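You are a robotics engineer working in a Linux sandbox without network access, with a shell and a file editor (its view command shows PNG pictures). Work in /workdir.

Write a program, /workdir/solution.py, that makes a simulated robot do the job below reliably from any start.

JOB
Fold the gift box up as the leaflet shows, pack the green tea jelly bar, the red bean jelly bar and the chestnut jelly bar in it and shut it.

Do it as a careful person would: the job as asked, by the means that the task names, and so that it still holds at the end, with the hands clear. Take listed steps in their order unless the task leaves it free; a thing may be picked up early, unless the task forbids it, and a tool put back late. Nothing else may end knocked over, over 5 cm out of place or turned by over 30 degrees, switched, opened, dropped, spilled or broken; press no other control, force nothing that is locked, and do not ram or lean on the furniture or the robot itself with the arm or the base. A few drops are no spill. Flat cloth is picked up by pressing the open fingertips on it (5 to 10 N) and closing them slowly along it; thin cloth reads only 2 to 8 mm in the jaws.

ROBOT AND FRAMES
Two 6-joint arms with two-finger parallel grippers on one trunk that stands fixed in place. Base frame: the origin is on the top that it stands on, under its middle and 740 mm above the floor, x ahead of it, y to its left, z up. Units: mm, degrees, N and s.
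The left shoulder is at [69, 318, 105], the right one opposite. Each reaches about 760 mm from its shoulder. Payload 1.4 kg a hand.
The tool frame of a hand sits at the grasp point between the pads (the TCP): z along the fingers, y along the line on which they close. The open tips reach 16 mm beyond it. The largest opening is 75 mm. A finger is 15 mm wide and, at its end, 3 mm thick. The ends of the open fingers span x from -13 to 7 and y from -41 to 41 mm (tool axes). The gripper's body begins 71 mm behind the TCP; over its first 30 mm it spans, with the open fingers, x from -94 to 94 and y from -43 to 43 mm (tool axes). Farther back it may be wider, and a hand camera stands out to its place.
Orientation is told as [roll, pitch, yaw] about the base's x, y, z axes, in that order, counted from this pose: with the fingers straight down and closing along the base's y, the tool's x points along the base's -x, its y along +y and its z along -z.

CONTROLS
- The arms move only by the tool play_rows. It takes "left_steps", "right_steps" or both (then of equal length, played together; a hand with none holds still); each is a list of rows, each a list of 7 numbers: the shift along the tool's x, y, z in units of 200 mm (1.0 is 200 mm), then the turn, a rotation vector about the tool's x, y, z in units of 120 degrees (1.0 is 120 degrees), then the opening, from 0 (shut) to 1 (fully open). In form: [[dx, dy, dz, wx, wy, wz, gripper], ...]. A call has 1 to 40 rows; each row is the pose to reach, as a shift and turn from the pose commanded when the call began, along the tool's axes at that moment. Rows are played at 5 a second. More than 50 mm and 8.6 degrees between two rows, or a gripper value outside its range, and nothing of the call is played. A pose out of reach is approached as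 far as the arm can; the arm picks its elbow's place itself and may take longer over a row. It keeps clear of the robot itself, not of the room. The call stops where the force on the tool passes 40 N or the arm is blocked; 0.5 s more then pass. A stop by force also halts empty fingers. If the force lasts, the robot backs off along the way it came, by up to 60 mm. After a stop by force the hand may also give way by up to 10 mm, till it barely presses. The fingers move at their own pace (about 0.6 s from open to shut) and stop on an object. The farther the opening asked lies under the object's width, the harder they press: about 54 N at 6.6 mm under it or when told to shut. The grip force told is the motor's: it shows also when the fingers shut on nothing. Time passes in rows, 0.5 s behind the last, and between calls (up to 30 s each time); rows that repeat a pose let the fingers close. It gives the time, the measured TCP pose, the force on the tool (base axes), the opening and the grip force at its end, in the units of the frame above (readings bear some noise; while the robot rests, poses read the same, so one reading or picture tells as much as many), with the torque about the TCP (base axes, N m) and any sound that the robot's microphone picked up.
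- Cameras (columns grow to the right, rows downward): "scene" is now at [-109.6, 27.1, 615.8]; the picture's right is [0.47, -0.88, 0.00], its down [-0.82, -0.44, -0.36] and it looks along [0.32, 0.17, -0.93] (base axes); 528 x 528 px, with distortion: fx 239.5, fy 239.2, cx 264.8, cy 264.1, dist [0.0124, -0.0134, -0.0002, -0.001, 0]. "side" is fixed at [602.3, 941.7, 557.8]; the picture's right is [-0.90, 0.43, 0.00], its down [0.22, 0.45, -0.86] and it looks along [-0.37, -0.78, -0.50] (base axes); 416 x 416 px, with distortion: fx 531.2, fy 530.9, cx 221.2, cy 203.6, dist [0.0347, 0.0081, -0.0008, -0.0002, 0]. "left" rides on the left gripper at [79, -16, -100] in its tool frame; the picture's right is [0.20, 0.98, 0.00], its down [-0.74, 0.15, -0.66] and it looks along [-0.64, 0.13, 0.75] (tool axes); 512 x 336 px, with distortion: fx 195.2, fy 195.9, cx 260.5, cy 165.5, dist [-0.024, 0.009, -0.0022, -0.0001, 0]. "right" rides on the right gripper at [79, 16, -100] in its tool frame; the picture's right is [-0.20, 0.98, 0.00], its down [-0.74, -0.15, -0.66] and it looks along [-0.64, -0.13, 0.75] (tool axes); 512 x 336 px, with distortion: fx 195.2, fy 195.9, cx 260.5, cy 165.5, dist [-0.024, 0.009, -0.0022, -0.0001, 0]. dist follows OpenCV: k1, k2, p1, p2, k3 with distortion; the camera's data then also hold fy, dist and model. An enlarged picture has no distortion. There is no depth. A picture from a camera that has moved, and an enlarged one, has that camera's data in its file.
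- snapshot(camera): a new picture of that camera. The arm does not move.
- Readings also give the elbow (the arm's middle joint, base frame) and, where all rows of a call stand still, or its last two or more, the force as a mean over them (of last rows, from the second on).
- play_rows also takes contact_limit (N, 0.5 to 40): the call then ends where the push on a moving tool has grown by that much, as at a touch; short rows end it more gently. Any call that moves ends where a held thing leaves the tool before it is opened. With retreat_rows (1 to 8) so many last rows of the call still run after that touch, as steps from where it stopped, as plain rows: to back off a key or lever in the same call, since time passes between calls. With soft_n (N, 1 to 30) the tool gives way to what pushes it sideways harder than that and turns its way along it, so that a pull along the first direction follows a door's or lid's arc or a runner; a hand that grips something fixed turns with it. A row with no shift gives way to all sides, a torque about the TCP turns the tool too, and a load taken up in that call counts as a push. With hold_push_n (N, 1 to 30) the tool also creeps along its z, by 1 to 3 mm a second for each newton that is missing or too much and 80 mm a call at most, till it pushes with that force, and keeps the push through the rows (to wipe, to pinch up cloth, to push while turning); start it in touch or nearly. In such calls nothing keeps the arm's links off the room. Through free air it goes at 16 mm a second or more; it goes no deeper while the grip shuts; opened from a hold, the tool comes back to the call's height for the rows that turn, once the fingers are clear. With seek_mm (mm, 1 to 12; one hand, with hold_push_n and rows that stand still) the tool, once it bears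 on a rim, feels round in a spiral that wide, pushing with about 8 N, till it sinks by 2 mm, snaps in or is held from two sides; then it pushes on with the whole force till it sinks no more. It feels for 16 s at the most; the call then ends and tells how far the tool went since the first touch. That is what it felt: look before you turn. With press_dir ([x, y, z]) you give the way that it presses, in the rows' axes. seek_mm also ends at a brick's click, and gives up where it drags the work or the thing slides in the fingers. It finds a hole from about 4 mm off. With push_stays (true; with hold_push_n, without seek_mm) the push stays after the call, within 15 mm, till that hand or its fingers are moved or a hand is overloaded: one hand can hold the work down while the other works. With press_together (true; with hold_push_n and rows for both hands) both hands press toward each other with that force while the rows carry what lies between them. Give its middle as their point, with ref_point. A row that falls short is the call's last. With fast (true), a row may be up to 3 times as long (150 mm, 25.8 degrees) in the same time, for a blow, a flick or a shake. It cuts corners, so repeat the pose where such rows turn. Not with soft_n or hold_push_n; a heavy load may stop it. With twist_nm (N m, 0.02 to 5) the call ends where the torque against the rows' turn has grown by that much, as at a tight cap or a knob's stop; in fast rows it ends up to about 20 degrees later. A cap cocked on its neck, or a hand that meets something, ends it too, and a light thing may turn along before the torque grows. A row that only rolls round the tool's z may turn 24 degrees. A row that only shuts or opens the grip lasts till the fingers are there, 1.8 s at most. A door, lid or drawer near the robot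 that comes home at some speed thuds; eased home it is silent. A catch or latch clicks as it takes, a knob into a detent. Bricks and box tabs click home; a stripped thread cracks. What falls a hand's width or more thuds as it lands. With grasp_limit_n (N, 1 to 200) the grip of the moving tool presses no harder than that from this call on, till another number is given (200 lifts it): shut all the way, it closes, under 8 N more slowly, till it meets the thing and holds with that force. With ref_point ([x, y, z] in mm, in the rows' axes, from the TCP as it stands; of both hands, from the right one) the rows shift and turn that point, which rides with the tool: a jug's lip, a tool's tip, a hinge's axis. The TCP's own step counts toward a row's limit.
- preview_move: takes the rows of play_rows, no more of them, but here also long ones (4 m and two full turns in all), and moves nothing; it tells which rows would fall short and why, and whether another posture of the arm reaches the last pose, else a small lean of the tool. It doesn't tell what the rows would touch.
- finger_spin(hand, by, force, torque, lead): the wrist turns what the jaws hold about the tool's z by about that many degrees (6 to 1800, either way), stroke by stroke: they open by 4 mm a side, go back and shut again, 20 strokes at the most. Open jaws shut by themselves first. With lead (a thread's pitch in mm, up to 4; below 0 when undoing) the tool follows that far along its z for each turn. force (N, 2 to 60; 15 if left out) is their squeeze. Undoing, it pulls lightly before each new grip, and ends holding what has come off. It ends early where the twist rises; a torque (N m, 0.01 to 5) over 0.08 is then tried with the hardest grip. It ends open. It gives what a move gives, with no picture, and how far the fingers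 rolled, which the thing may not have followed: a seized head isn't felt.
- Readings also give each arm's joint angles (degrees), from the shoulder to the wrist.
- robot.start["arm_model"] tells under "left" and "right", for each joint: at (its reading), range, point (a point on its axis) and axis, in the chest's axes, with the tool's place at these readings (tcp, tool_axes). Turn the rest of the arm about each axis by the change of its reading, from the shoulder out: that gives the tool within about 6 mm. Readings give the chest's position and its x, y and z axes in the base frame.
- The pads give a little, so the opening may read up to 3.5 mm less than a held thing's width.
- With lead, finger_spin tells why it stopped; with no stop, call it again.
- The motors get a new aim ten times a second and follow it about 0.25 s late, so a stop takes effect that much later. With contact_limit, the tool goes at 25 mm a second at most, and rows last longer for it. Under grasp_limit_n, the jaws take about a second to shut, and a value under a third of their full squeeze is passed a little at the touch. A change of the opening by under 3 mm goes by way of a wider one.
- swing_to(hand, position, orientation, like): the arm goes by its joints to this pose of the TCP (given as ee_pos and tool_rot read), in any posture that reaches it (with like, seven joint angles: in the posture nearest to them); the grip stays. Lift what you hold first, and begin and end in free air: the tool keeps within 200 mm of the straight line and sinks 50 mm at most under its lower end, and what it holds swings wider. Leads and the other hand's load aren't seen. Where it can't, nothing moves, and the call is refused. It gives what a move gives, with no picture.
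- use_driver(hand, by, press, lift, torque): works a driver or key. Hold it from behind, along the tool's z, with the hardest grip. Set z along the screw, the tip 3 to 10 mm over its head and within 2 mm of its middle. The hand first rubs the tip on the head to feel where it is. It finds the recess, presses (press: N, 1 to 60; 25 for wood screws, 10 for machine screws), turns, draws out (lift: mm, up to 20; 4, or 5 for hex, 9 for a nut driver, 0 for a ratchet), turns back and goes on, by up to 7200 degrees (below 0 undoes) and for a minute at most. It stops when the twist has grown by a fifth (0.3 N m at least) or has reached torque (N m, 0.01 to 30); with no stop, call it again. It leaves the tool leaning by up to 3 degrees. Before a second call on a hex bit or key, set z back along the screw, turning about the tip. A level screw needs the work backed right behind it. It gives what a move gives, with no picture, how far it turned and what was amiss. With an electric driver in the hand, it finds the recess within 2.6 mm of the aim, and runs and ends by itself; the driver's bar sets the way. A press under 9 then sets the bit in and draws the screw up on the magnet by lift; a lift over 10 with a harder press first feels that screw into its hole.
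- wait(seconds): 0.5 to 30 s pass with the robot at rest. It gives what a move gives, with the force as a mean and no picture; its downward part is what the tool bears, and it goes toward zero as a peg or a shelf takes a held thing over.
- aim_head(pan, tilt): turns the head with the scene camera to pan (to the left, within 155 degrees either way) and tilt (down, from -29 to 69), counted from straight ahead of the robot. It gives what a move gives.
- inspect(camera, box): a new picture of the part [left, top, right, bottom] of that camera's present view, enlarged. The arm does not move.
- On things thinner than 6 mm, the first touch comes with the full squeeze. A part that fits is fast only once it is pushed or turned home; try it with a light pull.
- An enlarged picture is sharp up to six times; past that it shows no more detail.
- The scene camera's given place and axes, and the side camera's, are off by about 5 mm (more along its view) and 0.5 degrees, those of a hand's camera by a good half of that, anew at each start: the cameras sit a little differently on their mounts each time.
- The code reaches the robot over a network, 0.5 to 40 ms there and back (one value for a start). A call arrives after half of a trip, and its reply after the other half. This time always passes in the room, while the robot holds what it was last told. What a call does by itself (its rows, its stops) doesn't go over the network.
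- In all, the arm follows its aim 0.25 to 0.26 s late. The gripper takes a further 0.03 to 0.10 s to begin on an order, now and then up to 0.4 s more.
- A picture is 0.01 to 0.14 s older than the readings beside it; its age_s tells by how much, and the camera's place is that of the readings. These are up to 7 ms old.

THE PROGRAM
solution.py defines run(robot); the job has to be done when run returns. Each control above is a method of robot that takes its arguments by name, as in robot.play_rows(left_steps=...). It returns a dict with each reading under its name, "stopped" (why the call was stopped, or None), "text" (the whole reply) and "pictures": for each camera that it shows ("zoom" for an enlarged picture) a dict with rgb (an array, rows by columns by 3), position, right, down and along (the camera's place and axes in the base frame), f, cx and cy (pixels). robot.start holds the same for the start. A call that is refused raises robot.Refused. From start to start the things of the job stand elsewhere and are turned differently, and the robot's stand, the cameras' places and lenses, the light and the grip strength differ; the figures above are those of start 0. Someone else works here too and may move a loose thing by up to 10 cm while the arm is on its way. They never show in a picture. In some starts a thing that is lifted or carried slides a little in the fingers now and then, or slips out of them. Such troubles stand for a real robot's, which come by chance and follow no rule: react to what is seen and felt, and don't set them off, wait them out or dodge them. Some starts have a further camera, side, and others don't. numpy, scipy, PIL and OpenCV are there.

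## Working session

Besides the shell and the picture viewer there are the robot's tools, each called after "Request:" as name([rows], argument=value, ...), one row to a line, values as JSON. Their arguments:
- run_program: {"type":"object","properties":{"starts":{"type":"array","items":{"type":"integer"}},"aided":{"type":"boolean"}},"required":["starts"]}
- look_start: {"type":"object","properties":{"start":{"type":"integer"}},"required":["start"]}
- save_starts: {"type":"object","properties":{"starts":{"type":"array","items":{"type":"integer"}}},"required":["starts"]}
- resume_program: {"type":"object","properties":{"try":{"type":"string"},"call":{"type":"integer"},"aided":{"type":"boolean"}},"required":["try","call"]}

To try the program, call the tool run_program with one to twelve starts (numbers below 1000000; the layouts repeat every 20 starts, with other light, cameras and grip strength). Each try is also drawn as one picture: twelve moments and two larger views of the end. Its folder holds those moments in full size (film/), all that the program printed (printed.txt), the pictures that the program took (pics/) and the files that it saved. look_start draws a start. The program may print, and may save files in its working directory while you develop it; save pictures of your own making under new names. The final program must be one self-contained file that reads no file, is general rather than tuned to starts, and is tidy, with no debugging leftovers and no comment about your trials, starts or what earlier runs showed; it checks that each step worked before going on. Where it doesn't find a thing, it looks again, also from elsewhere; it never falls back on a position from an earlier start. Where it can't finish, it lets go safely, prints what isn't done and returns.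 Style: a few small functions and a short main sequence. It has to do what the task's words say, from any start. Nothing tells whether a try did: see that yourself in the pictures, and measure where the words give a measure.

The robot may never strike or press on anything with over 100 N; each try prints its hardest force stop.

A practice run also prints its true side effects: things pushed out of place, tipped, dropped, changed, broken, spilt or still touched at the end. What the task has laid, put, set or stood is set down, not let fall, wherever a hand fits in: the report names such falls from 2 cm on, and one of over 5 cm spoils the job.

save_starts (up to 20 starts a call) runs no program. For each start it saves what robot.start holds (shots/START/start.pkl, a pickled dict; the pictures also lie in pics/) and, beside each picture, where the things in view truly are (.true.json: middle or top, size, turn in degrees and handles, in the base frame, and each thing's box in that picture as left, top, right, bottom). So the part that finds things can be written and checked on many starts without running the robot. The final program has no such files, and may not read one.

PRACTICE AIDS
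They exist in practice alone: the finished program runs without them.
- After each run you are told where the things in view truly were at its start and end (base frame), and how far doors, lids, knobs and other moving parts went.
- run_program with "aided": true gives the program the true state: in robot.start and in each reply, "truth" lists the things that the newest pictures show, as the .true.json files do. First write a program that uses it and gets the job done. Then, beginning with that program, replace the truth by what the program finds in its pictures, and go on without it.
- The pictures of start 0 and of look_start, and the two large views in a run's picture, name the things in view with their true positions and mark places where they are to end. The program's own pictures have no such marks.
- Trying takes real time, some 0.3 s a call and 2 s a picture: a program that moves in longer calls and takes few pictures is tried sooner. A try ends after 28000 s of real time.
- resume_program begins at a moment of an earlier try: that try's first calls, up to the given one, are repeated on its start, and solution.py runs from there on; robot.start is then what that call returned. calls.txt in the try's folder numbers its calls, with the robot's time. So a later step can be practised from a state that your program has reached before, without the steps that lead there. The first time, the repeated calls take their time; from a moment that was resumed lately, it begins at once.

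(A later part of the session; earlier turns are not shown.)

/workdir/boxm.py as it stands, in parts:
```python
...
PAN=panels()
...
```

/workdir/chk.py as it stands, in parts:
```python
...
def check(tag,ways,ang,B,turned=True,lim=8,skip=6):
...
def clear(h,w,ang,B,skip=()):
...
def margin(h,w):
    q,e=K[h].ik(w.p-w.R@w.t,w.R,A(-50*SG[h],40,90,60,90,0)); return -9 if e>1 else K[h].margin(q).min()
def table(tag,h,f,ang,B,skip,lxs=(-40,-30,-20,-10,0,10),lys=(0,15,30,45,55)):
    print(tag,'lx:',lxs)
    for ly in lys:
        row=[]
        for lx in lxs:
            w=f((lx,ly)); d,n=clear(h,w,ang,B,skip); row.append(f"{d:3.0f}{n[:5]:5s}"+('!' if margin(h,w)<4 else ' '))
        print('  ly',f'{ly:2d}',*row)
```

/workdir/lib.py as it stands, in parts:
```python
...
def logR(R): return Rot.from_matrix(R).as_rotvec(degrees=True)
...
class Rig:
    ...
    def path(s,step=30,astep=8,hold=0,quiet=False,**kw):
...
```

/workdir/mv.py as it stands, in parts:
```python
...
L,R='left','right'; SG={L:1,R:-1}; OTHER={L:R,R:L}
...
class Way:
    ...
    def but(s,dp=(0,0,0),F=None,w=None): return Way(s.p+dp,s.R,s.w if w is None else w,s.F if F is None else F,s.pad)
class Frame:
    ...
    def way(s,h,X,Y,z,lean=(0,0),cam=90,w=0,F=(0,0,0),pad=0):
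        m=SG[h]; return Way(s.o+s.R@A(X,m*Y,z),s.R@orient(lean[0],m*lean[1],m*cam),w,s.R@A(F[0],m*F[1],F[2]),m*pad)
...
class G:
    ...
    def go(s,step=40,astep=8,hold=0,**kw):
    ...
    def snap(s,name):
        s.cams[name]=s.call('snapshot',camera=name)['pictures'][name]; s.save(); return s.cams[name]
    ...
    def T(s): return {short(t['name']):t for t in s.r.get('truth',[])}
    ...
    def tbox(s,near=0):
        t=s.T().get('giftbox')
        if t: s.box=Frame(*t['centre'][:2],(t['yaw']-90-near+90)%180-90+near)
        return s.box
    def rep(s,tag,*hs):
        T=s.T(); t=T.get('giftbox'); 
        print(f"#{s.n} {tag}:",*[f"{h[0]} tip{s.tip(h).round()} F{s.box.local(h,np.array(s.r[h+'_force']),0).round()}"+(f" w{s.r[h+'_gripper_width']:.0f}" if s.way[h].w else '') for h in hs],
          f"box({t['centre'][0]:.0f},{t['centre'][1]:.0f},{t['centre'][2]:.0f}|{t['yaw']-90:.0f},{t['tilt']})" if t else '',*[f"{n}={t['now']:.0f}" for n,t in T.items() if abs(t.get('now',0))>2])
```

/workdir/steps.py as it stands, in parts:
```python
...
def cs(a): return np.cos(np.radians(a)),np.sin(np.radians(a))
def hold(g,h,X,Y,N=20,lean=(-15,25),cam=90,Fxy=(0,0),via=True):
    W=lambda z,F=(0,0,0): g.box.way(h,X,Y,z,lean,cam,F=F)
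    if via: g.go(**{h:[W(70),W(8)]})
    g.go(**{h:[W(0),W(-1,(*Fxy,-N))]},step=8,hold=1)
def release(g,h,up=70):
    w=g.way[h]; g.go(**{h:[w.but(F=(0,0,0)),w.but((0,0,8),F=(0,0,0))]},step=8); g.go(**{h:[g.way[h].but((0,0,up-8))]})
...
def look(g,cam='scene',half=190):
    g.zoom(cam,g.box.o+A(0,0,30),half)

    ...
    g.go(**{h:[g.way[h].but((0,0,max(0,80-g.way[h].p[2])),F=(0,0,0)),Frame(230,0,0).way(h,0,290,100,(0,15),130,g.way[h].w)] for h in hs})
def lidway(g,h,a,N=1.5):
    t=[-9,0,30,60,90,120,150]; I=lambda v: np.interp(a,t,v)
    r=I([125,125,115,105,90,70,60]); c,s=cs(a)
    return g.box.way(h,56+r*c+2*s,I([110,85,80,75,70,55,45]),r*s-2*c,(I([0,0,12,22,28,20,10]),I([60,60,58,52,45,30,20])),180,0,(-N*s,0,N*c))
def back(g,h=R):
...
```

View /workdir/tmp/a.png

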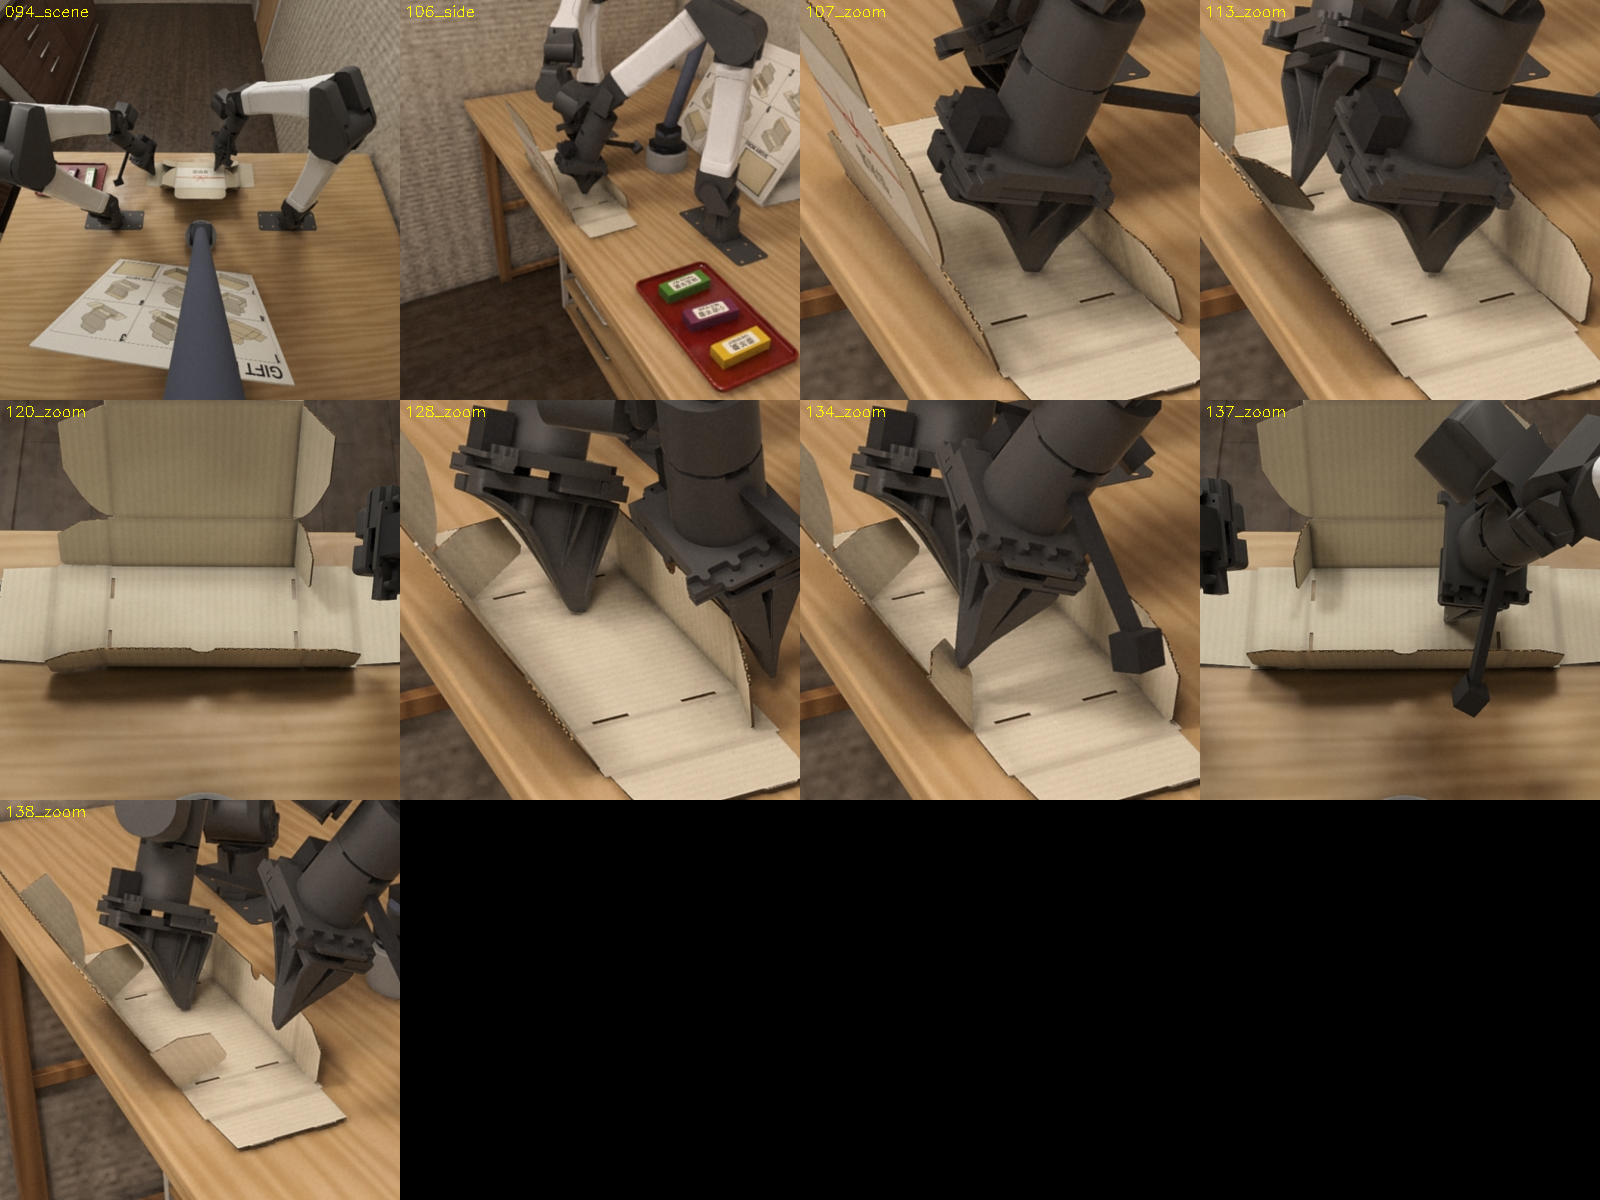

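```bash
cd /workdir
cat > t4.py <<'E'
from chk import *
from steps import cs
B=Frame(240,0,0); h=R
for a in (60,100,125,150):
    c,s=cs(a); X=58-(40*s-5*c); Y=93+40*c+5*s
    table(f'back ear{a}',h,lambda l:B.way(h,X,Y,14,l,180),{'front':82,'back':82,'bearL':max(a,0),'fearL':80,'wingL':18},B,('bearL','base','outerL','topL','innerL'),lys=(45,52,58,64))
for a in (-25,60,100,150):
    c,s=cs(a); X=-58+(40*s-5*c); Y=93+40*c+5*s
    table(f'front ear{a}',h,lambda l:B.way(h,X,Y,14,l,180),{'front':82,'back':82,'fearL':max(a,0),'bearL':-8,'wingL':18},B,('fearL','base','outerL','topL','innerL'),lys=(45,52,58,64),lxs=(-30,-20,-10,0,10,20))
E
python3 t4.py
```

```text
back ear60 lx: (-40, -30, -20, -10, 0, 10)
  ly 45  11table!  13table   14table   16table   16table   14table 
  ly 52   4table!  11table   13table   15table   15table   13table 
  ly 58  -3table!  10table!  12table   13table   14table   12table 
  ly 64 -10table!   5table!  10table   12table   13table    7table 
back ear100 lx: (-40, -30, -20, -10, 0, 10)
  ly 45  -1fearL!   1fearL    2wingL    0wingL   -0wingL   -1wingL 
  ly 52  -1fearL!   3fearL    8fearL   10wingL    8wingL    6wingL 
  ly 58  -3table!   4fearL!   9fearL   13fearL   14table   12table 
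  ly 64 -10table!   5table!   9fearL   12table   13table    6table 
back ear125 lx: (-40, -30, -20, -10, 0, 10)
  ly 45  -1fearL!  -1wingL   -1wingL   -1wingL   -1wingL   -1wingL 
  ly 52  -1fearL!   0wingL   -1wingL   -1wingL   -1wingL   -1back  
  ly 58  -3table!   1fearL!   2wingL    3wingL    1wingL   -1back  
  ly 64 -10table!   1fearL!   8wingL    9wingL    5back    -1back  
back ear150 lx: (-40, -30, -20, -10, 0, 10)
  ly 45  -1fearL   -1wingL   -1wingL   -1back    -1back    -1wingL 
  ly 52  -1wingL!  -1wingL   -1wingL   -1wingL   -1back    -1back  
  ly 58  -3table!  -1wingL   -1wingL   -1wingL   -1back    -1back  
  ly 64 -10table!  -1wingL   -1wingL   -1back    -1back    -1back  
front ear-25 lx: (-30, -20, -10, 0, 10, 20)
  ly 45  13table!  14table!  16table   16table   14table   11table 
  ly 52  11table!  13table!  15table   15table   13table    6table 
  ly 58  10table!  12table!  13table!  14table   12table   -3table 
  ly 64   5table!  10table!  12table!  13table    2table  -13table 
front ear60 lx: (-30, -20, -10, 0, 10, 20)
  ly 45  13table!  14table   16table   16table   14table    3bearL 
  ly 52  11table!  13table   15table   15table   13table    4bearL 
  ly 58  10table!  12table!  13table   14table   12table   -3table 
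  ly 64   5table!  10table!  12table   13table    2table  -13table 
front ear100 lx: (-30, -20, -10, 0, 10, 20)
  ly 45  13table!  14table    3wingL    1wingL   -1wingL   -1bearL 
  ly 52  11table!  13table   12wingL    8wingL   -0bearL   -1bearL 
  ly 58  10table!  12table!  13table   11bearL   -0bearL   -3table 
  ly 64   5table!  10table!  12table   10bearL   -1bearL  -13table 
front ear150 lx: (-30, -20, -10, 0, 10, 20)
  ly 45  -1front    2front   11front   -1wingL   -1bearL   -1bearL 
  ly 52  -1front!   2front   11front   -0wingL   -1wingL   -1bearL 
  ly 58  -1front!   2front!  11front   -0wingL   -1bearL   -3table 
  ly 64  -1front!   3front!  11front   -0wingL   -1bearL  -13table 
```

```bash
cd /workdir; cat >> chk.py <<'E'
def dp(cost,As,grid,maxd):
    """widest path through orientation grid; cost(a,o)->clearance"""
    import itertools
    O=np.array(list(itertools.product(*grid)),float); C=np.array([[cost(a,o) for o in O] for a in As])
    D=np.abs(O[:,None]-O); ok=(D<=maxd).all(-1); pen=D.sum(-1)*.02
    S=np.exp(-C/5)*20; V=S[0]; back=[]
    for c in S[1:]:
        M=np.where(ok,V[None]+pen,1e9); back.append(M.argmin(1)); V=M.min(1)+c
    i=V.argmin(); path=[i]
    for b in back[::-1]: i=b[i]; path.append(i)
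    for a,i,c in zip(As,path[::-1],C): print(a,O[i],round(c[i],1),'best here',O[c.argmax()],round(c.max(),1))
E
cat > t4.py <<'E'
from chk import *
from steps import cs
import sys
B=Frame(240,0,0); h=R; m=int(sys.argv[1])
me='bearL' if m>0 else 'fearL'; ot='fearL' if m>0 else 'bearL'; oa=int(sys.argv[2])
sg=1 if m<0 else -1
boxm.PAN[me]=(*boxm.PAN[me][:3],[(sg*u,v) for u,v in [(58,93),(58,118),(104,118),(106,93)]])
def cost(a,o):
    c,s=cs(a); w=B.way(h,m*(58-(42*s-5*c)),93+42*c+5*s,14,o[:2],o[2])
    d=clear(h,w,{'front':82,'back':82,me:max(a,0),ot:oa,'wingL':12},B,('base','outerL','topL','innerL'))[0]
    return min(d,15) if d<3 else min(d,15,margin(h,w)*2)
dp(cost,[-25,0,25,50,75,100,125,150],([-35,-25,-15,-5,5,15],[5,15,25,35,45,55],[60,90,120,150,180]),A(20,20,30))
E
(python3 t4.py 1 -8 > tmp/o1 & python3 t4.py -1 -8 > tmp/o2; wait; python3 t4.py 1 82 > tmp/o3 & python3 t4.py -1 82 > tmp/o4; wait); tail -n 9 tmp/o[1-4]
```

```text
==> tmp/o1 <==
-25 [-15.  45. 180.] 15.0 best here [-15.  45. 180.] 15.0
0 [-15.  45. 180.] 15.0 best here [-25.  35. 180.] 15.0
25 [-15.  45. 180.] 15.0 best here [-25.  35. 180.] 15.0
50 [-25.  35. 180.] 15.0 best here [-25.  35.  60.] 15.0
75 [-35.  25. 150.] 13.4 best here [-35.   5.  90.] 15.0
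100 [-35.  15. 120.] 14.6 best here [-35.   5.  90.] 15.0
125 [-35.  15. 120.] 15.0 best here [-35.   5. 120.] 15.0
150 [-35.  15. 120.] 15.0 best here [-35.   5. 120.] 15.0

==> tmp/o2 <==
-25 [-15.  45. 150.] 13.6 best here [-35.   5.  90.] 15.0
0 [ -5.  45. 150.] 14.9 best here [-35.  25. 180.] 15.0
25 [ -5.  45. 150.] 15.0 best here [-35.  25. 180.] 15.0
50 [ -5.  45. 150.] 15.0 best here [-25.  35. 150.] 15.0
75 [-15.  45. 150.] 14.1 best here [ -5.  55. 180.] 14.6
100 [ -5.  35. 120.] 12.1 best here [ 5. 45. 90.] 13.2
125 [15. 15. 90.] 13.8 best here [15.  5. 90.] 13.8
150 [15.  5. 90.] 9.9 best here [15.  5. 60.] 10.1

==> tmp/o3 <==
-25 [ -5.  45. 150.] 15.0 best here [-15.  45. 180.] 15.0
0 [ -5.  45. 150.] 15.0 best here [-25.  35. 180.] 15.0
25 [ -5.  45. 150.] 14.9 best here [-25.  35. 180.] 15.0
50 [-25.  45. 150.] 13.0 best here [-25.  35. 180.] 15.0
75 [-25.  35. 120.] 11.9 best here [ 5. 45. 60.] 14.5
100 [-5. 25. 90.] 8.9 best here [-5. 45. 90.] 10.0
125 [-15.   5.  90.] 13.8 best here [-35.   5. 120.] 15.0
150 [-35.   5.  90.] 13.7 best here [-35.   5. 120.] 15.0

==> tmp/o4 <==
-25 [-15.  45. 150.] 13.6 best here [-35.   5.  90.] 15.0
0 [ -5.  45. 150.] 14.9 best here [-35.  25. 180.] 15.0
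25 [ -5.  45. 150.] 15.0 best here [-35.  25. 180.] 15.0
50 [ -5.  45. 150.] 15.0 best here [-25.  35. 150.] 15.0
75 [-15.  45. 150.] 14.1 best here [ -5.  55. 180.] 14.6
100 [ -5.  25. 120.] 10.1 best here [-15.  45. 120.] 11.3
125 [15.  5. 90.] 13.8 best here [15.  5. 90.] 13.8
150 [15.  5. 90.] 9.9 best here [15.  5. 60.] 10.1
```

```bash
cd /workdir; python3 - <<'E'
import re
s=open('steps.py').read()
i=s.index('def lidway'); s=s[:i]+'''def lidway(g,h,a,N=1.2):
    t=[-9,0,30,60,90,115,135,150]; I=lambda v: np.interp(a,t,v)
    r=I([168,168,168,150,105,65,43,43]); c,s=cs(a)
    return g.box.way(h,56+r*c+2*s,I([68,68,66,62,58,50,40,40]),r*s-2*c,(I([0,0,5,15,28,24,15,10]),I([60,60,62,60,45,30,22,20])),180,0,(-N*s,0,N*c))
def hold2(g,h,Y=45,N=22,lean=(-20,15)):
    W=lambda z,F=(0,0,0): g.box.way(h,-z*.2,Y+z*.27,z,lean,180,F=F)
    g.go(**{h:[W(85),W(8)]}); g.go(**{h:[W(0),W(-1,(0,0,-N))]},step=8,hold=1)
def back(g,h=R):
    o=OTHER[h]; B=g.tbox()
    w=lidway(g,h,-9,0); out=w.but(B.R@A(0,SG[h]*60,0))
    g.go(**{h:[out.but(B.R@A(0,SG[h]*50,110)),out]})
    hold(g,o,-15,45,20,(-12,28)); g.rep('hold',o,h)
    g.go(**{h:[w]+[lidway(g,h,a) for a in (0,15,30,45,60)]},step=25); g.rep('60',h); look(g,'side')
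    g.go(**{h:[lidway(g,h,a,1.6) for a in (75,90,98)]},step=25,hold=1); g.rep('100',h); look(g,'side')
    g.go(**{h:[lidway(g,h,a,0) for a in (90,75,60,45)]},step=40); g.rep('back',h)
    release(g,o,75); g.tbox(); hold2(g,o,175,24,(-15,30)); g.rep('hold',o,h)
    g.go(**{h:[lidway(g,h,a,N) for a,N in ((60,1),(75,1.3),(90,1.6),(103,2),(115,2.6),(125,3.2),(135,4))]},step=20); g.rep('135',h); look(g,'side')
    for a,N in ((143,5),(149,6)):
        g.go(**{h:[lidway(g,h,a,N)]},step=8,hold=1); g.rep(f'press{a}',h)
    g.go(**{h:[g.way[h]]},hold=15); g.rep('dwell',h); look(g,'scene',100)
    w=lidway(g,h,75,0).but(B.R@A(15,0,0))
    g.go(**{h:[lidway(g,h,a,0) for a in (135,115,100,90)]+[w,w.but(B.R@A(0,SG[h]*120,-30))]},step=30); g.rep('rest',h); look(g,'side')
def earway(g,h,a,back,N=1.3,z=14):
    m=1 if back else -1; c,s=cs(a); I=lambda v: np.interp(a,[-25,25,50,75,100,125,150],v)
    if back: lean,cam=(I([-12,-15,-25,-33,-33,-33,-32]),I([46,45,37,26,16,15,14])),I([180,180,178,150,120,115,115])
    else: lean,cam=(I([-12,-5,-5,-12,-5,12,15]),I([45,45,45,45,30,15,10])),I([155,150,150,145,120,95,90])
    return g.box.way(h,m*(58-42*s+5*c),93+42*c+5*s,z,lean,cam,0,(-m*N*c,-N*s,0))
def ears(g,h):
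    B=g.tbox()
    for back in (1,0):
        w=earway(g,h,-28,back,0); d=B.R@A(0,SG[h]*45,10)
        g.go(**{h:[w.but(d+A(0,0,55)),w.but(d),w]})
        g.go(**{h:[earway(g,h,a,back) for a in (-10,5,25,38,50,63,75)]},step=20); g.rep('ear',h)
        g.go(**{h:[earway(g,h,a,back) for a in (88,100,112,125,138,150)]},step=20,hold=3); g.rep('ear',h); look(g,'side',130)
        w=earway(g,h,135,back,0); up=w.but(B.R@A(-25*back+10,0,52)); g.go(**{h:[w,up]},step=20); g.rep('rest',h)
        g.go(**{h:[up.but(B.R@A(-20*back,SG[h]*110,15))]})
'''
open('steps.py','w').write(s)
E
cat > t4.py <<'E'
from chk import *
from steps import *
class g: box=Frame(240,0,0)
for a in (-9,0,30,45,60,75,90,103,115,135,150):
    w=lidway(g,R,a); check(a,{R:w,L:g.box.way(L,0,175,0,(-15,30),180)},{'front':82,'back':max(a-(8 if 0<a<100 else 0),0),'lid':(10 if 0<a<100 else 0)},g.box,lim=4)
E
python3 t4.py
```

```text
-9 | r q[10. 49. 89. 26. 31. 19.] | f+-lid 1 | f+-wingL 1 | l q[ 10. -20. 153.  26.  64.  16.] | f+-innerR 3 | hands 318
0 | r q[ 9. 47. 87. 30. 31. 18.] | f+-lid 2 | f+-tuck 1 | f--lid 1 | f--tuck 1 | f--wingL 2 | l q[ 10. -20. 153.  26.  64.  16.] | f+-innerR 3 | hands 315
30 | r q[10. 40. 81. 50. 28. 16.] | f+-tuck -1 | f--lid 4 | f--tuck -1 | l q[ 10. -20. 153.  26.  64.  16.] | f+-innerR 3 | hands 286
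45 | r q[11. 36. 81. 61. 28. 13.] | f+-tuck -1 | f--lid -1 | f--tuck -1 | f--wingL 4 | l q[ 10. -20. 153.  26.  64.  16.] | f+-innerR 3 | hands 269
60 | r q[13. 31. 84. 67. 28. 11.] | f+-lid 0 | f+-tuck -1 | f--lid -1 | f--tuck 0 | f--wingL -1 | l q[ 10. -20. 153.  26.  64.  16.] | f+-innerR 3 | hands 256
75 | r q[16. 29. 87. 73. 34. 11.] | f+-lid -1 | f+-tuck -1 | f+-wingL -1 | f--lid -1 | f--wingL -1 | l q[ 10. -20. 153.  26.  64.  16.] | f+-innerR 3 | hands 246
90 | r q[20. 29. 90. 77. 39. 12.] | f+-lid -1 | f--lid -1 | f--wingL -1 | l q[ 10. -20. 153.  26.  64.  16.] | f+-innerR 3 | hands 241
103 | r q[24. 26. 96. 70. 46. 19.] | f+-lid 1 | f--lid -1 | l q[ 10. -20. 153.  26.  64.  16.] | f+-innerR 3 | hands 236
115 | r q[28. 25. 98. 66. 52. 25.] | f+-lid 3 | f--lid 1 | l q[ 10. -20. 153.  26.  64.  16.] | f+-innerR 3 | hands 228
135 | r q[ 34.  22. 104.  55.  63.  34.] | f--lid 4 | l q[ 10. -20. 153.  26.  64.  16.] | f+-innerR 3 | hands 213
150 | r q[ 36.  17. 109.  49.  68.  37.] | l q[ 10. -20. 153.  26.  64.  16.] | f+-innerR 3 | hands 211
```

```bash
cd /workdir; cat > solution.py <<'E'
import sys; sys.path.insert(0,'/workdir')
from steps import *
def run(robot):
    g=G(robot,at=('032',52)); g.snap('scene'); g.tbox(); back(g)
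    ears(g,R); release(g,L); look(g); g.tbox(); g.go(left=[g.way[L].but((0,60,0))]); hold2(g,R,150,24,(-15,30)); ears(g,L); release(g,R); g.rep('end'); look(g); look(g,'side')
E
```

```text
(no output)
```

Request:
resume_program(try="032_start0", call=52, aided=true)

```text
start 0: the program ran to its end; ended at 159 s after 56 calls; force stops 0; side effects: none; picture: runs/034_start0/film.png
truly, at the start (base frame, mm): gift box middle [205.0, 98.0, 1.0], turned 85.0 degrees; green tea jelly bar middle [217.0, 413.0, 13.0], turned 3.0 degrees; gift box inside top [201.0, 98.0, 2.0], turned 85.0 degrees; red bean jelly bar middle [217.0, 485.0, 13.0], turned -4.0 degrees; chestnut jelly bar middle [217.0, 557.0, 13.0], turned 2.0 degrees; sweets tray middle [217.0, 485.0, 6.0], turned 0.0 degrees; gift box left front ear middle [275.0, -26.0, 1.0], turned to -0.0 degrees (shut 90.0, open 0.0); gift box left inner wall middle [190.0, -80.0, 1.0], turned to 0.0 degrees (shut 90.0, open 0.0); gift box left wall top middle [192.0, -52.0, 1.0], turned to 0.0 degrees (shut 90.0, open 0.0); gift box left outer wall middle [195.0, -24.0, 1.0], turned to -0.0 degrees (shut 90.0, open 0.0); gift box right inner wall middle [221.0, 275.0, 1.0], turned to 0.0 degrees (shut 90.0, open 0.0); gift box right wall top middle [218.0, 248.0, 1.0], turned to 0.0 degrees (shut 90.0, open 0.0); gift box left back ear middle [115.0, -13.0, 1.0], turned to 0.0 degrees (shut 90.0, open 0.0); gift box front wall middle [287.0, 91.0, 1.0], turned to 0.0 degrees (shut 90.0, open 0.0); gift box right outer wall middle [216.0, 219.0, 1.0], turned to 0.0 degrees (shut 90.0, open 0.0); gift box right back ear middle [135.0, 222.0, 1.0], turned to 0.0 degrees (shut 90.0, open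 0.0)
truly, at the end (base frame, mm): gift box middle [255.0, 3.0, 1.0], turned -87.0 degrees; green tea jelly bar middle [217.0, 413.0, 13.0], turned 3.0 degrees; gift box inside top [259.0, 3.0, 2.0], turned -87.0 degrees; red bean jelly bar middle [217.0, 485.0, 13.0], turned -4.0 degrees; chestnut jelly bar middle [217.0, 557.0, 13.0], turned 2.0 degrees; gift box right wall top middle [262.0, -147.0, 1.0], turned to 1.0 degrees (shut 90.0, open 0.0); gift box right inner wall middle [263.0, -175.0, 2.0], turned to 0.1 degrees (shut 90.0, open 0.0); gift box right outer wall middle [261.0, -119.0, 1.0], turned to -0.0 degrees (shut 90.0, open 0.0); gift box right back ear middle [308.0, -108.0, 28.0], turned to 37.2 degrees (shut 90.0, open 0.0); gift box right front ear middle [197.0, -118.0, 25.0], turned to -8.0 degrees (shut 90.0, open 0.0); gift box right lid wing middle [327.0, -94.0, 111.0], turned to 50.6 degrees (shut 90.0, open 0.0); gift box left inner wall middle [247.0, 181.0, 1.0], turned to 0.6 degrees (shut 90.0, open 0.0); gift box left wall top middle [249.0, 153.0, 1.0], turned to -0.6 degrees (shut 90.0, open 0.0); gift box left front ear middle [187.0, 117.0, 25.0], turned to -8.6 degrees (shut 90.0, open 0.0); gift box left outer wall middle [250.0, 125.0, 1.0], turned to 0.1 degrees (shut 90.0, open 0.0); gift box left back ear middle [289.0, 102.0, 30.0], turned to 78.9 degrees (shut 90.0, open 0.0)
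truly, parts that move: gift box left front ear turns from 90 (shut) to 0 (open) degrees: -0 at the start, -9.8 to -0 on the way, -8.6 at the end; gift box left inner wall turns from 90 (shut) to 0 (open) degrees: 0 at the start, 0 to 1.1 on the way, 0.6 at the end; gift box left wall top turns from 90 (shut) to 0 (open) degrees: 0 at the start, -0.9 to 0 on the way, -0.6 at the end; gift box left outer wall turns from 90 (shut) to 0 (open) degrees: -0 at the start, -0.7 to 4.3 on the way, 0.1 at the end; gift box right inner wall turns from 90 (shut) to 0 (open) degrees: 0 at the start, 0 to 0.1 on the way, 0.1 at the end; gift box right wall top turns from 90 (shut) to 0 (open) degrees: 0 at the start, 0 to 1.4 on the way, 1 at the end; gift box left back ear turns from 90 (shut) to 0 (open) degrees: 0 at the start, -20.6 to 151.7 on the way, 78.9 at the end; gift box front wall turns from 90 (shut) to 0 (open) degrees: 0 at the start, 0 to 82.1 on the way, 80.8 at the end

#73 rest: r tip[103. 178.  92.] F[-1. -1. -0.] box(242,0,1|-182,0) Rfrontear=-8 Rbackear=-6 Lbackear=-6
#76 ear: r tip[ 33. 107.  26.] F[1. 1. 1.] box(255,4,10|-177,5) Lbackear=69 Lfrontear=-8 Router=4 Rfrontear=-10 Rbackear=-6 Llidwing=63
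#77 ear: r tip[37. 53. 19.] F[-1.  0. -0.] box(255,4,1|-177,0) Lbackear=37 back=81 Rfrontear=-9 Lfrontear=-8 front=82 Rbackear=-6
#79 rest: r tip[10. 68. 63.] F[ 0. -1. -0.] box(255,4,1|-177,0) Lfrontear=-8 Llidwing=51 Rfrontear=-9 Lbackear=37 Rbackear=-6 front=82
!! ["right hand out of reach, approached as far as the arm can: row 3 (row 3: the arm would meet the robot's body; short by 13.0 mm and 0.0 degrees)"] None
!! ["right hand out of reach, approached as far as the arm can: row 1 (row 1: the arm would meet the robot's body; short by 8.0 mm and 7.0 degrees)"] None
!! ["right hand out of reach, approached as far as the arm can: row 1 (row 1: the arm would meet the robot's body; short by 10.0 mm and 7.0 degrees)"] None
#82 ear: r tip[ -6. 162.  81.] F[-0. -0.  1.] box(255,4,1|-177,0) Rfrontear=-9 Lfrontear=-8 Rbackear=-6 Lbackear=37 Llidwing=51
#83 ear: r tip[-40.  59.  14.] F[ 1.  1. -0.] box(255,4,1|-177,0) Lfrontear=-8 front=81 Rfrontear=-9 Rbackear=-6 Lbackear=37
#85 rest: r tip[-19.  69.  61.] F[-1.  0. -1.] box(255,4,1|-177,0) Lfrontear=-8 Rfrontear=-9 front=81 Rbackear=-6 Llidwing=51 Lbackear=37
#94 ear: l tip[ 16. 104.  16.] F[-0.  1. -0.] box(255,2,1|-177,0) Rbackear=79 Lbackear=37 Lfrontear=-8 Rfrontear=-9
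#95 ear: l tip[35. 55. 18.] F[-1.  1.  0.] box(255,2,1|-177,0) Rbackear=152 Lbackear=37 Lfrontear=-8 back=78 front=81
#97 rest: l tip[ 8. 68. 64.] F[ 0.  1. -1.] box(255,2,1|-177,0) Rbackear=79 Lbackear=37 Lfrontear=-8 Rfrontear=-9 front=81
!! ["left hand out of reach, approached as far as the arm can: row 1 (row 1: the arm would meet the robot's body; short by 7.0 mm and 6.0 degrees)"] None
!! ["left hand out of reach, approached as far as the arm can: row 1 (row 1: the arm would meet the robot's body; short by 11.0 mm and 7.0 degrees)"] None
#100 ear: l tip[-11. 174.  82.] F[-0. -0.  0.] box(255,2,1|-177,0) Lbackear=37 Lfrontear=-8 Rfrontear=-9 Rbackear=79
#101 ear: l tip[-40.  58.  14.] F[-0.  1. -0.] box(255,2,1|-177,0) Rfrontear=-9 Lbackear=37 front=81 Lfrontear=-8 Rbackear=79 back=76
#103 rest: l tip[-17.  68.  63.] F[ 0. -0. -0.] box(255,2,1|-177,0) Lbackear=37 Lfrontear=-8 Rbackear=79 Rfrontear=-9 front=81
#106 end: box(255,3,1|-177,0) Lbackear=37 Lfrontear=-8 Llidwing=51 Rfrontear=-9 Rbackear=79
```

```bash
cd /workdir; head -14 runs/034_start0/printed.txt | cut -c1-220; python3 viz.py last 4 400
```

```text
#56 hold: l tip[-23.  51.  -5.] F[-1. -0. 21.] r tip[222. 129. -25.] F[ 0.  1. -0.] box(240,-1,1|-183,0) front=82 Rfrontear=-8
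#57 60: r tip[134.  63. 129.] F[ 4. -0.  1.] box(242,0,1|-182,0) front=82 Rfrontear=-8 lid=10 back=59
#60 100: r tip[44. 55. 92.] F[1. 0. 1.] box(242,0,1|-182,0) lid=8 front=82 Rfrontear=-8 back=98
#62 back: r tip[168.  64. 111.] F[-1. -1.  1.] box(242,0,1|-182,0) front=82 Rfrontear=-8 back=52
#66 hold: l tip[ -9. 178.  -5.] F[ 1. -1. 22.] r tip[164.  71. 111.] F[-0. -1.  0.] box(242,0,1|-181,0) Rfrontear=-8 back=52
#67 135: r tip[ 9. 47. 34.] F[2. 0. 3.] box(242,0,1|-181,0) back=141 lid=6 Rfrontear=-8
#69 press143: r tip[ 6. 47. 30.] F[1. 0. 3.] box(242,0,1|-181,0) back=145 lid=9 Lbackear=-7 Rbackear=-7 Rfrontear=-8 front=82
#70 press149: r tip[ 4. 47. 26.] F[0. 1. 6.] box(242,0,1|-181,0) back=148 lid=12 Lbackear=-12 Rbackear=-12 Rfrontear=-8 front=82
#71 dwell: r tip[ 3. 48. 25.] F[ 0. -1.  5.] box(242,0,1|-181,0) back=150 lid=9 Lbackear=-21 Rbackear=-21 Rfrontear=-8 front=82
IK! right [ 340.6 -182.2   92.6] [ -2.3  33.9  85.9  89.3  39.4 -12.5] 0
IK! right [ 340.6 -182.2   92.6] [ -2.3  33.9  85.9  89.3  39.4 -12.5] 0
#73 rest: r tip[103. 178.  92.] F[-1. -1. -0.] box(242,0,1|-182,0) Rfrontear=-8 Rbackear=-6 Lbackear=-6
#76 ear: r tip[ 33. 107.  26.] F[1. 1. 1.] box(255,4,10|-177,5) Lbackear=69 Lfrontear=-8 Router=4 Rfrontear=-10 Rbackear=-6 Llidwing=63
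#77 ear: r tip[37. 53. 19.] F[-1.  0. -0.] box(255,4,1|-177,0) Lbackear=37 back=81 Rfrontear=-9 Lfrontear=-8 front=82 Rbackear=-6
runs/034_start0 14
```

View /workdir/tmp/a.png

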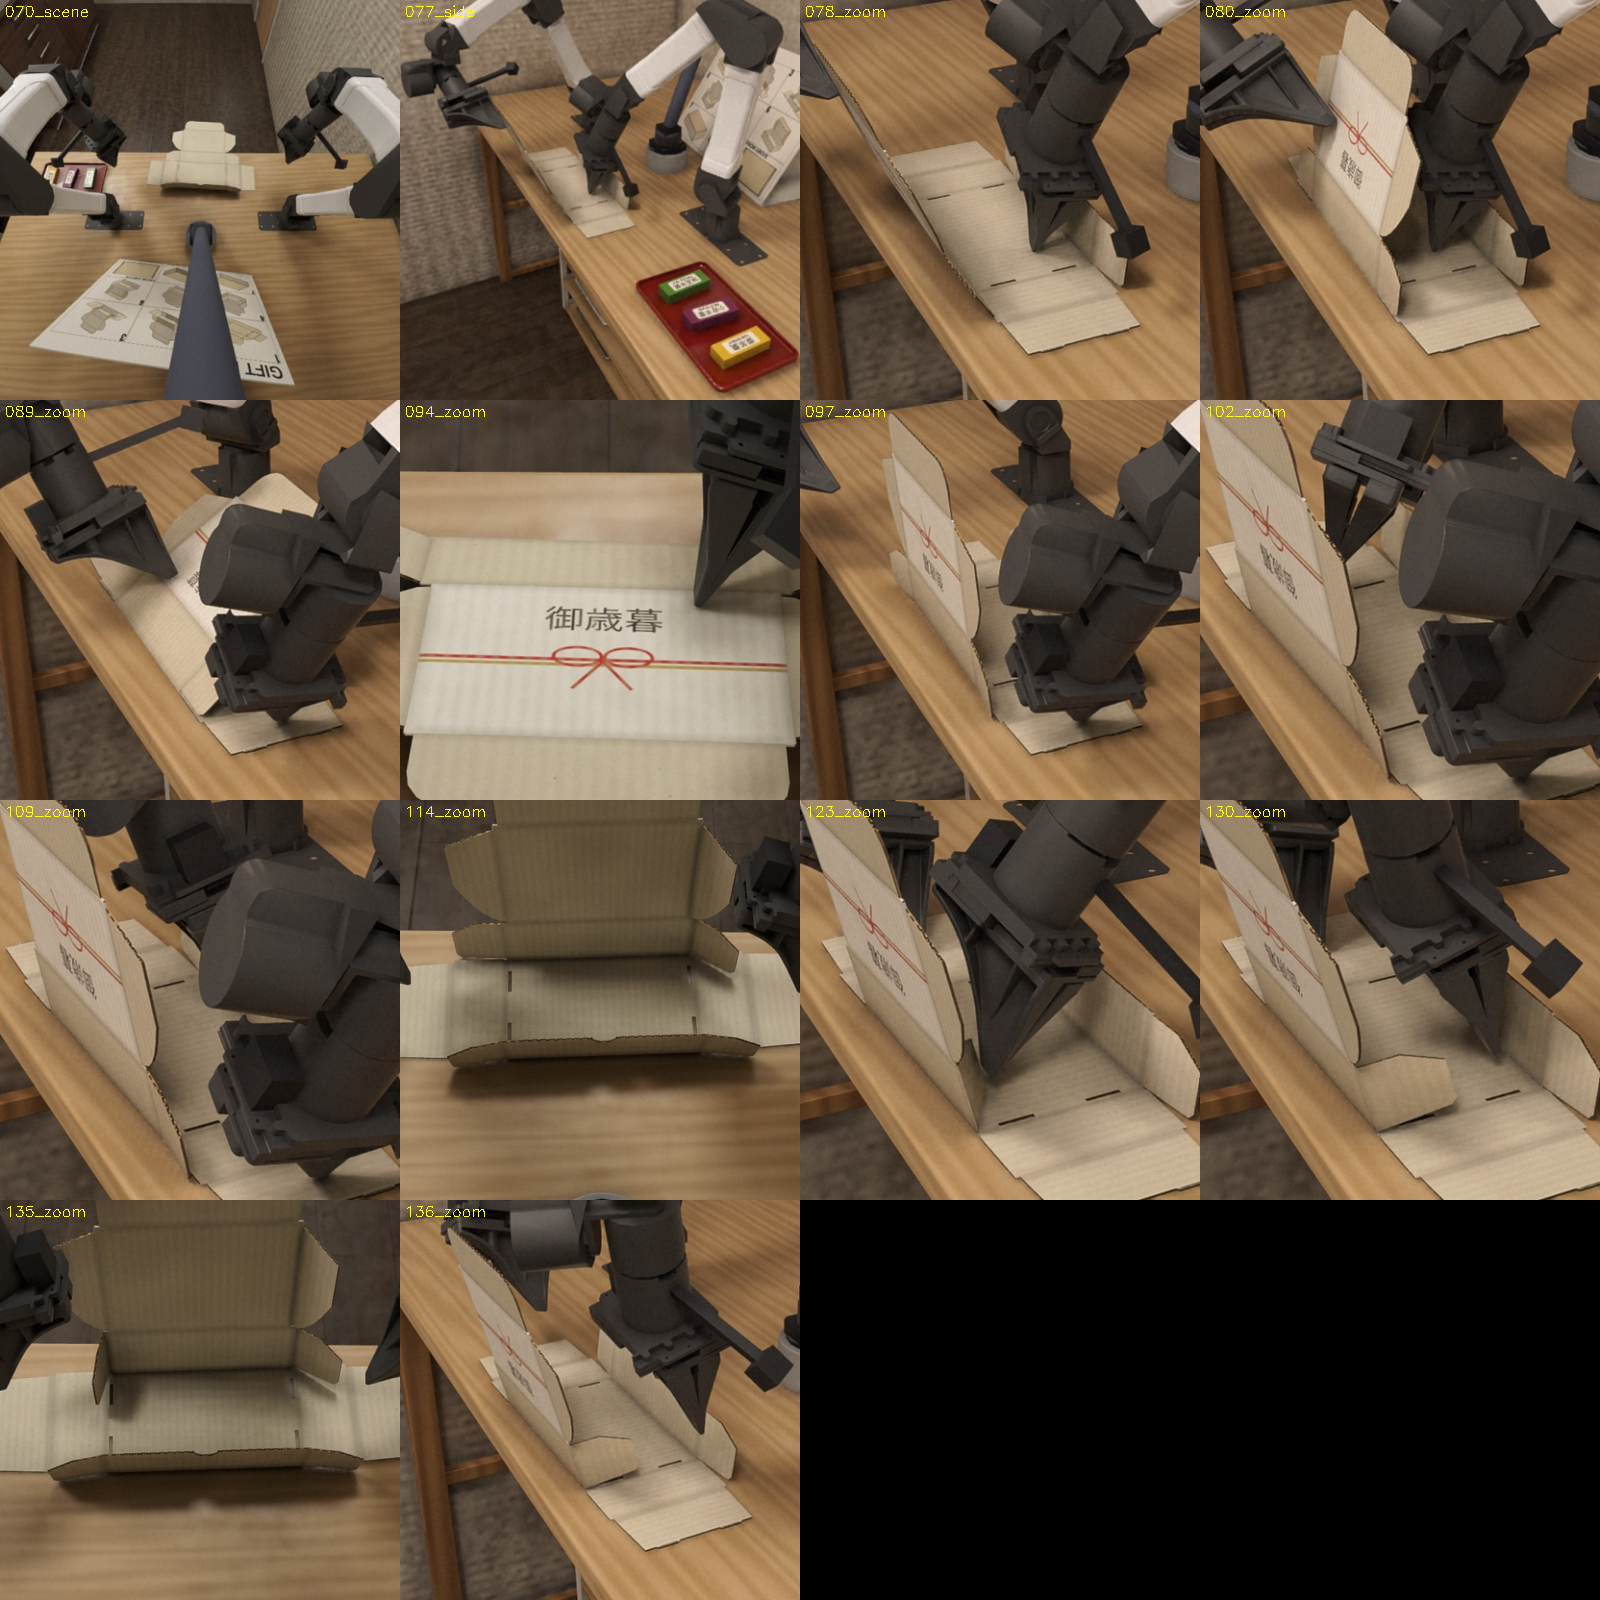

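```bash
cd /workdir
cat > solution.py <<'E'
import sys; sys.path.insert(0,'/workdir')
from steps import *
def run(robot):
    g=G(robot); g.off={h:np.zeros(6) for h in (L,R)}; B=Frame(240,0,0); rng=np.random.default_rng(0)
    g.go(**{h:[g.way[h].but((0,0,20),w=0),B.way(h,30,200,110,(0,20),130)] for h in (L,R)})
    def prev(W):
        args={}
        for h,w in W.items():
            p0,R0=g.cmd[h]; p=w.p-w.R@w.t
            args[h+'_steps']=[[float(v) for v in (*(R0.T@(p-p0)/200),*(logR(R0.T@w.R)/120),0)]]
        try: return robot.preview_move(**args)['text']
        except robot.Refused as e: return 'REF '+str(e)
    out=[]; U=rng.uniform
    def ok(h,w):
        q,e=g.k[h].ik(w.p-w.R@w.t,w.R,A(-30*SG[h],20,110,50,60,0)); return e<1 and g.k[h].margin(q).min()>3
    while len(out)<260:
        w=B.way(R,U(-100,30),U(80,220),U(5,100),(U(-35,10),U(10,60)),U(60,210))
        if ok(R,w): out.append(({R:w},prev({R:w})))
    print(out[0][1]); print(out[1][1])
    while len(out)<560:
        W={h:B.way(h,U(-60,110),U(10,110),U(5,90),(U(-30,20),U(0,35)),U(70,190)) for h in (L,R)}
        if all(ok(h,w) for h,w in W.items()): out.append((W,prev(W)))
    pickle.dump(out,open('prev.pkl','wb'))
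E
```

```text
(no output)
```

Request:
run_program(starts=[0], aided=true)

```text
start 0: the program ran to its end; ended at 11 s after 561 calls; force stops 0; side effects: none; picture: runs/035_start0/film.png
truly, at the start (base frame, mm): gift box middle [205.0, 98.0, 1.0], turned 85.0 degrees; green tea jelly bar middle [217.0, 413.0, 13.0], turned 3.0 degrees; gift box inside top [201.0, 98.0, 2.0], turned 85.0 degrees; red bean jelly bar middle [217.0, 485.0, 13.0], turned -4.0 degrees; chestnut jelly bar middle [217.0, 557.0, 13.0], turned 2.0 degrees; sweets tray middle [217.0, 485.0, 6.0], turned 0.0 degrees; gift box left front ear middle [275.0, -26.0, 1.0], turned to -0.0 degrees (shut 90.0, open 0.0); gift box left inner wall middle [190.0, -80.0, 1.0], turned to 0.0 degrees (shut 90.0, open 0.0); gift box left wall top middle [192.0, -52.0, 1.0], turned to 0.0 degrees (shut 90.0, open 0.0); gift box left outer wall middle [195.0, -24.0, 1.0], turned to -0.0 degrees (shut 90.0, open 0.0); gift box right inner wall middle [221.0, 275.0, 1.0], turned to 0.0 degrees (shut 90.0, open 0.0); gift box right wall top middle [218.0, 248.0, 1.0], turned to 0.0 degrees (shut 90.0, open 0.0); gift box left back ear middle [115.0, -13.0, 1.0], turned to 0.0 degrees (shut 90.0, open 0.0); gift box front wall middle [287.0, 91.0, 1.0], turned to 0.0 degrees (shut 90.0, open 0.0); gift box right outer wall middle [216.0, 219.0, 1.0], turned to 0.0 degrees (shut 90.0, open 0.0); gift box right back ear middle [135.0, 222.0, 1.0], turned to 0.0 degrees (shut 90.0, open 0.0)
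truly, at the end (base frame, mm): gift box middle [205.0, 98.0, 1.0], turned 85.0 degrees; green tea jelly bar middle [217.0, 413.0, 13.0], turned 3.0 degrees; gift box inside top [201.0, 98.0, 2.0], turned 85.0 degrees; red bean jelly bar middle [217.0, 485.0, 13.0], turned -4.0 degrees; chestnut jelly bar middle [217.0, 557.0, 13.0], turned 2.0 degrees; gift box right front ear middle [296.0, 208.0, 1.0], turned to -0.0 degrees (shut 90.0, open 0.0); gift box right outer wall middle [216.0, 219.0, 1.0], turned to 0.0 degrees (shut 90.0, open 0.0); gift box right wall top middle [218.0, 248.0, 1.0], turned to 0.0 degrees (shut 90.0, open 0.0); gift box right inner wall middle [221.0, 275.0, 1.0], turned to 0.0 degrees (shut 90.0, open 0.0); gift box front wall middle [287.0, 91.0, 1.0], turned to 0.0 degrees (shut 90.0, open 0.0); gift box right back ear middle [135.0, 222.0, 1.0], turned to 0.0 degrees (shut 90.0, open 0.0); gift box left inner wall middle [190.0, -80.0, 1.0], turned to 0.0 degrees (shut 90.0, open 0.0); gift box back wall middle [124.0, 105.0, 1.0], turned to -0.0 degrees (shut 90.0, open 0.0); gift box left wall top middle [192.0, -52.0, 1.0], turned to 0.0 degrees (shut 90.0, open 0.0); gift box left front ear middle [275.0, -26.0, 1.0], turned to -0.0 degrees (shut 90.0, open 0.0); gift box left outer wall middle [195.0, -24.0, 1.0], turned to -0.0 degrees (shut 90.0, open 0.0)
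truly, parts that move: gift box left front ear turns from 90 (shut) to 0 (open) degrees: -0 at the start, -0 to -0 on the way, -0 at the end; gift box left inner wall turns from 90 (shut) to 0 (open) degrees: 0 at the start, 0 to 0 on the way, 0 at the end; gift box left wall top turns from 90 (shut) to 0 (open) degrees: 0 at the start, 0 to 0 on the way, 0 at the end; gift box left outer wall turns from 90 (shut) to 0 (open) degrees: -0 at the start, -0 to -0 on the way, -0 at the end; gift box right inner wall turns from 90 (shut) to 0 (open) degrees: 0 at the start, 0 to 0 on the way, 0 at the end; gift box right wall top turns from 90 (shut) to 0 (open) degrees: 0 at the start, 0 to 0 on the way, 0 at the end; gift box left back ear turns from 90 (shut) to 0 (open) degrees: 0 at the start, 0 to 0 on the way, 0 at the end; gift box front wall turns from 90 (shut) to 0 (open) degrees: 0 at the start, 0 to 0 on the way, 0 at the end
every row is in reach
every row is in reach
```

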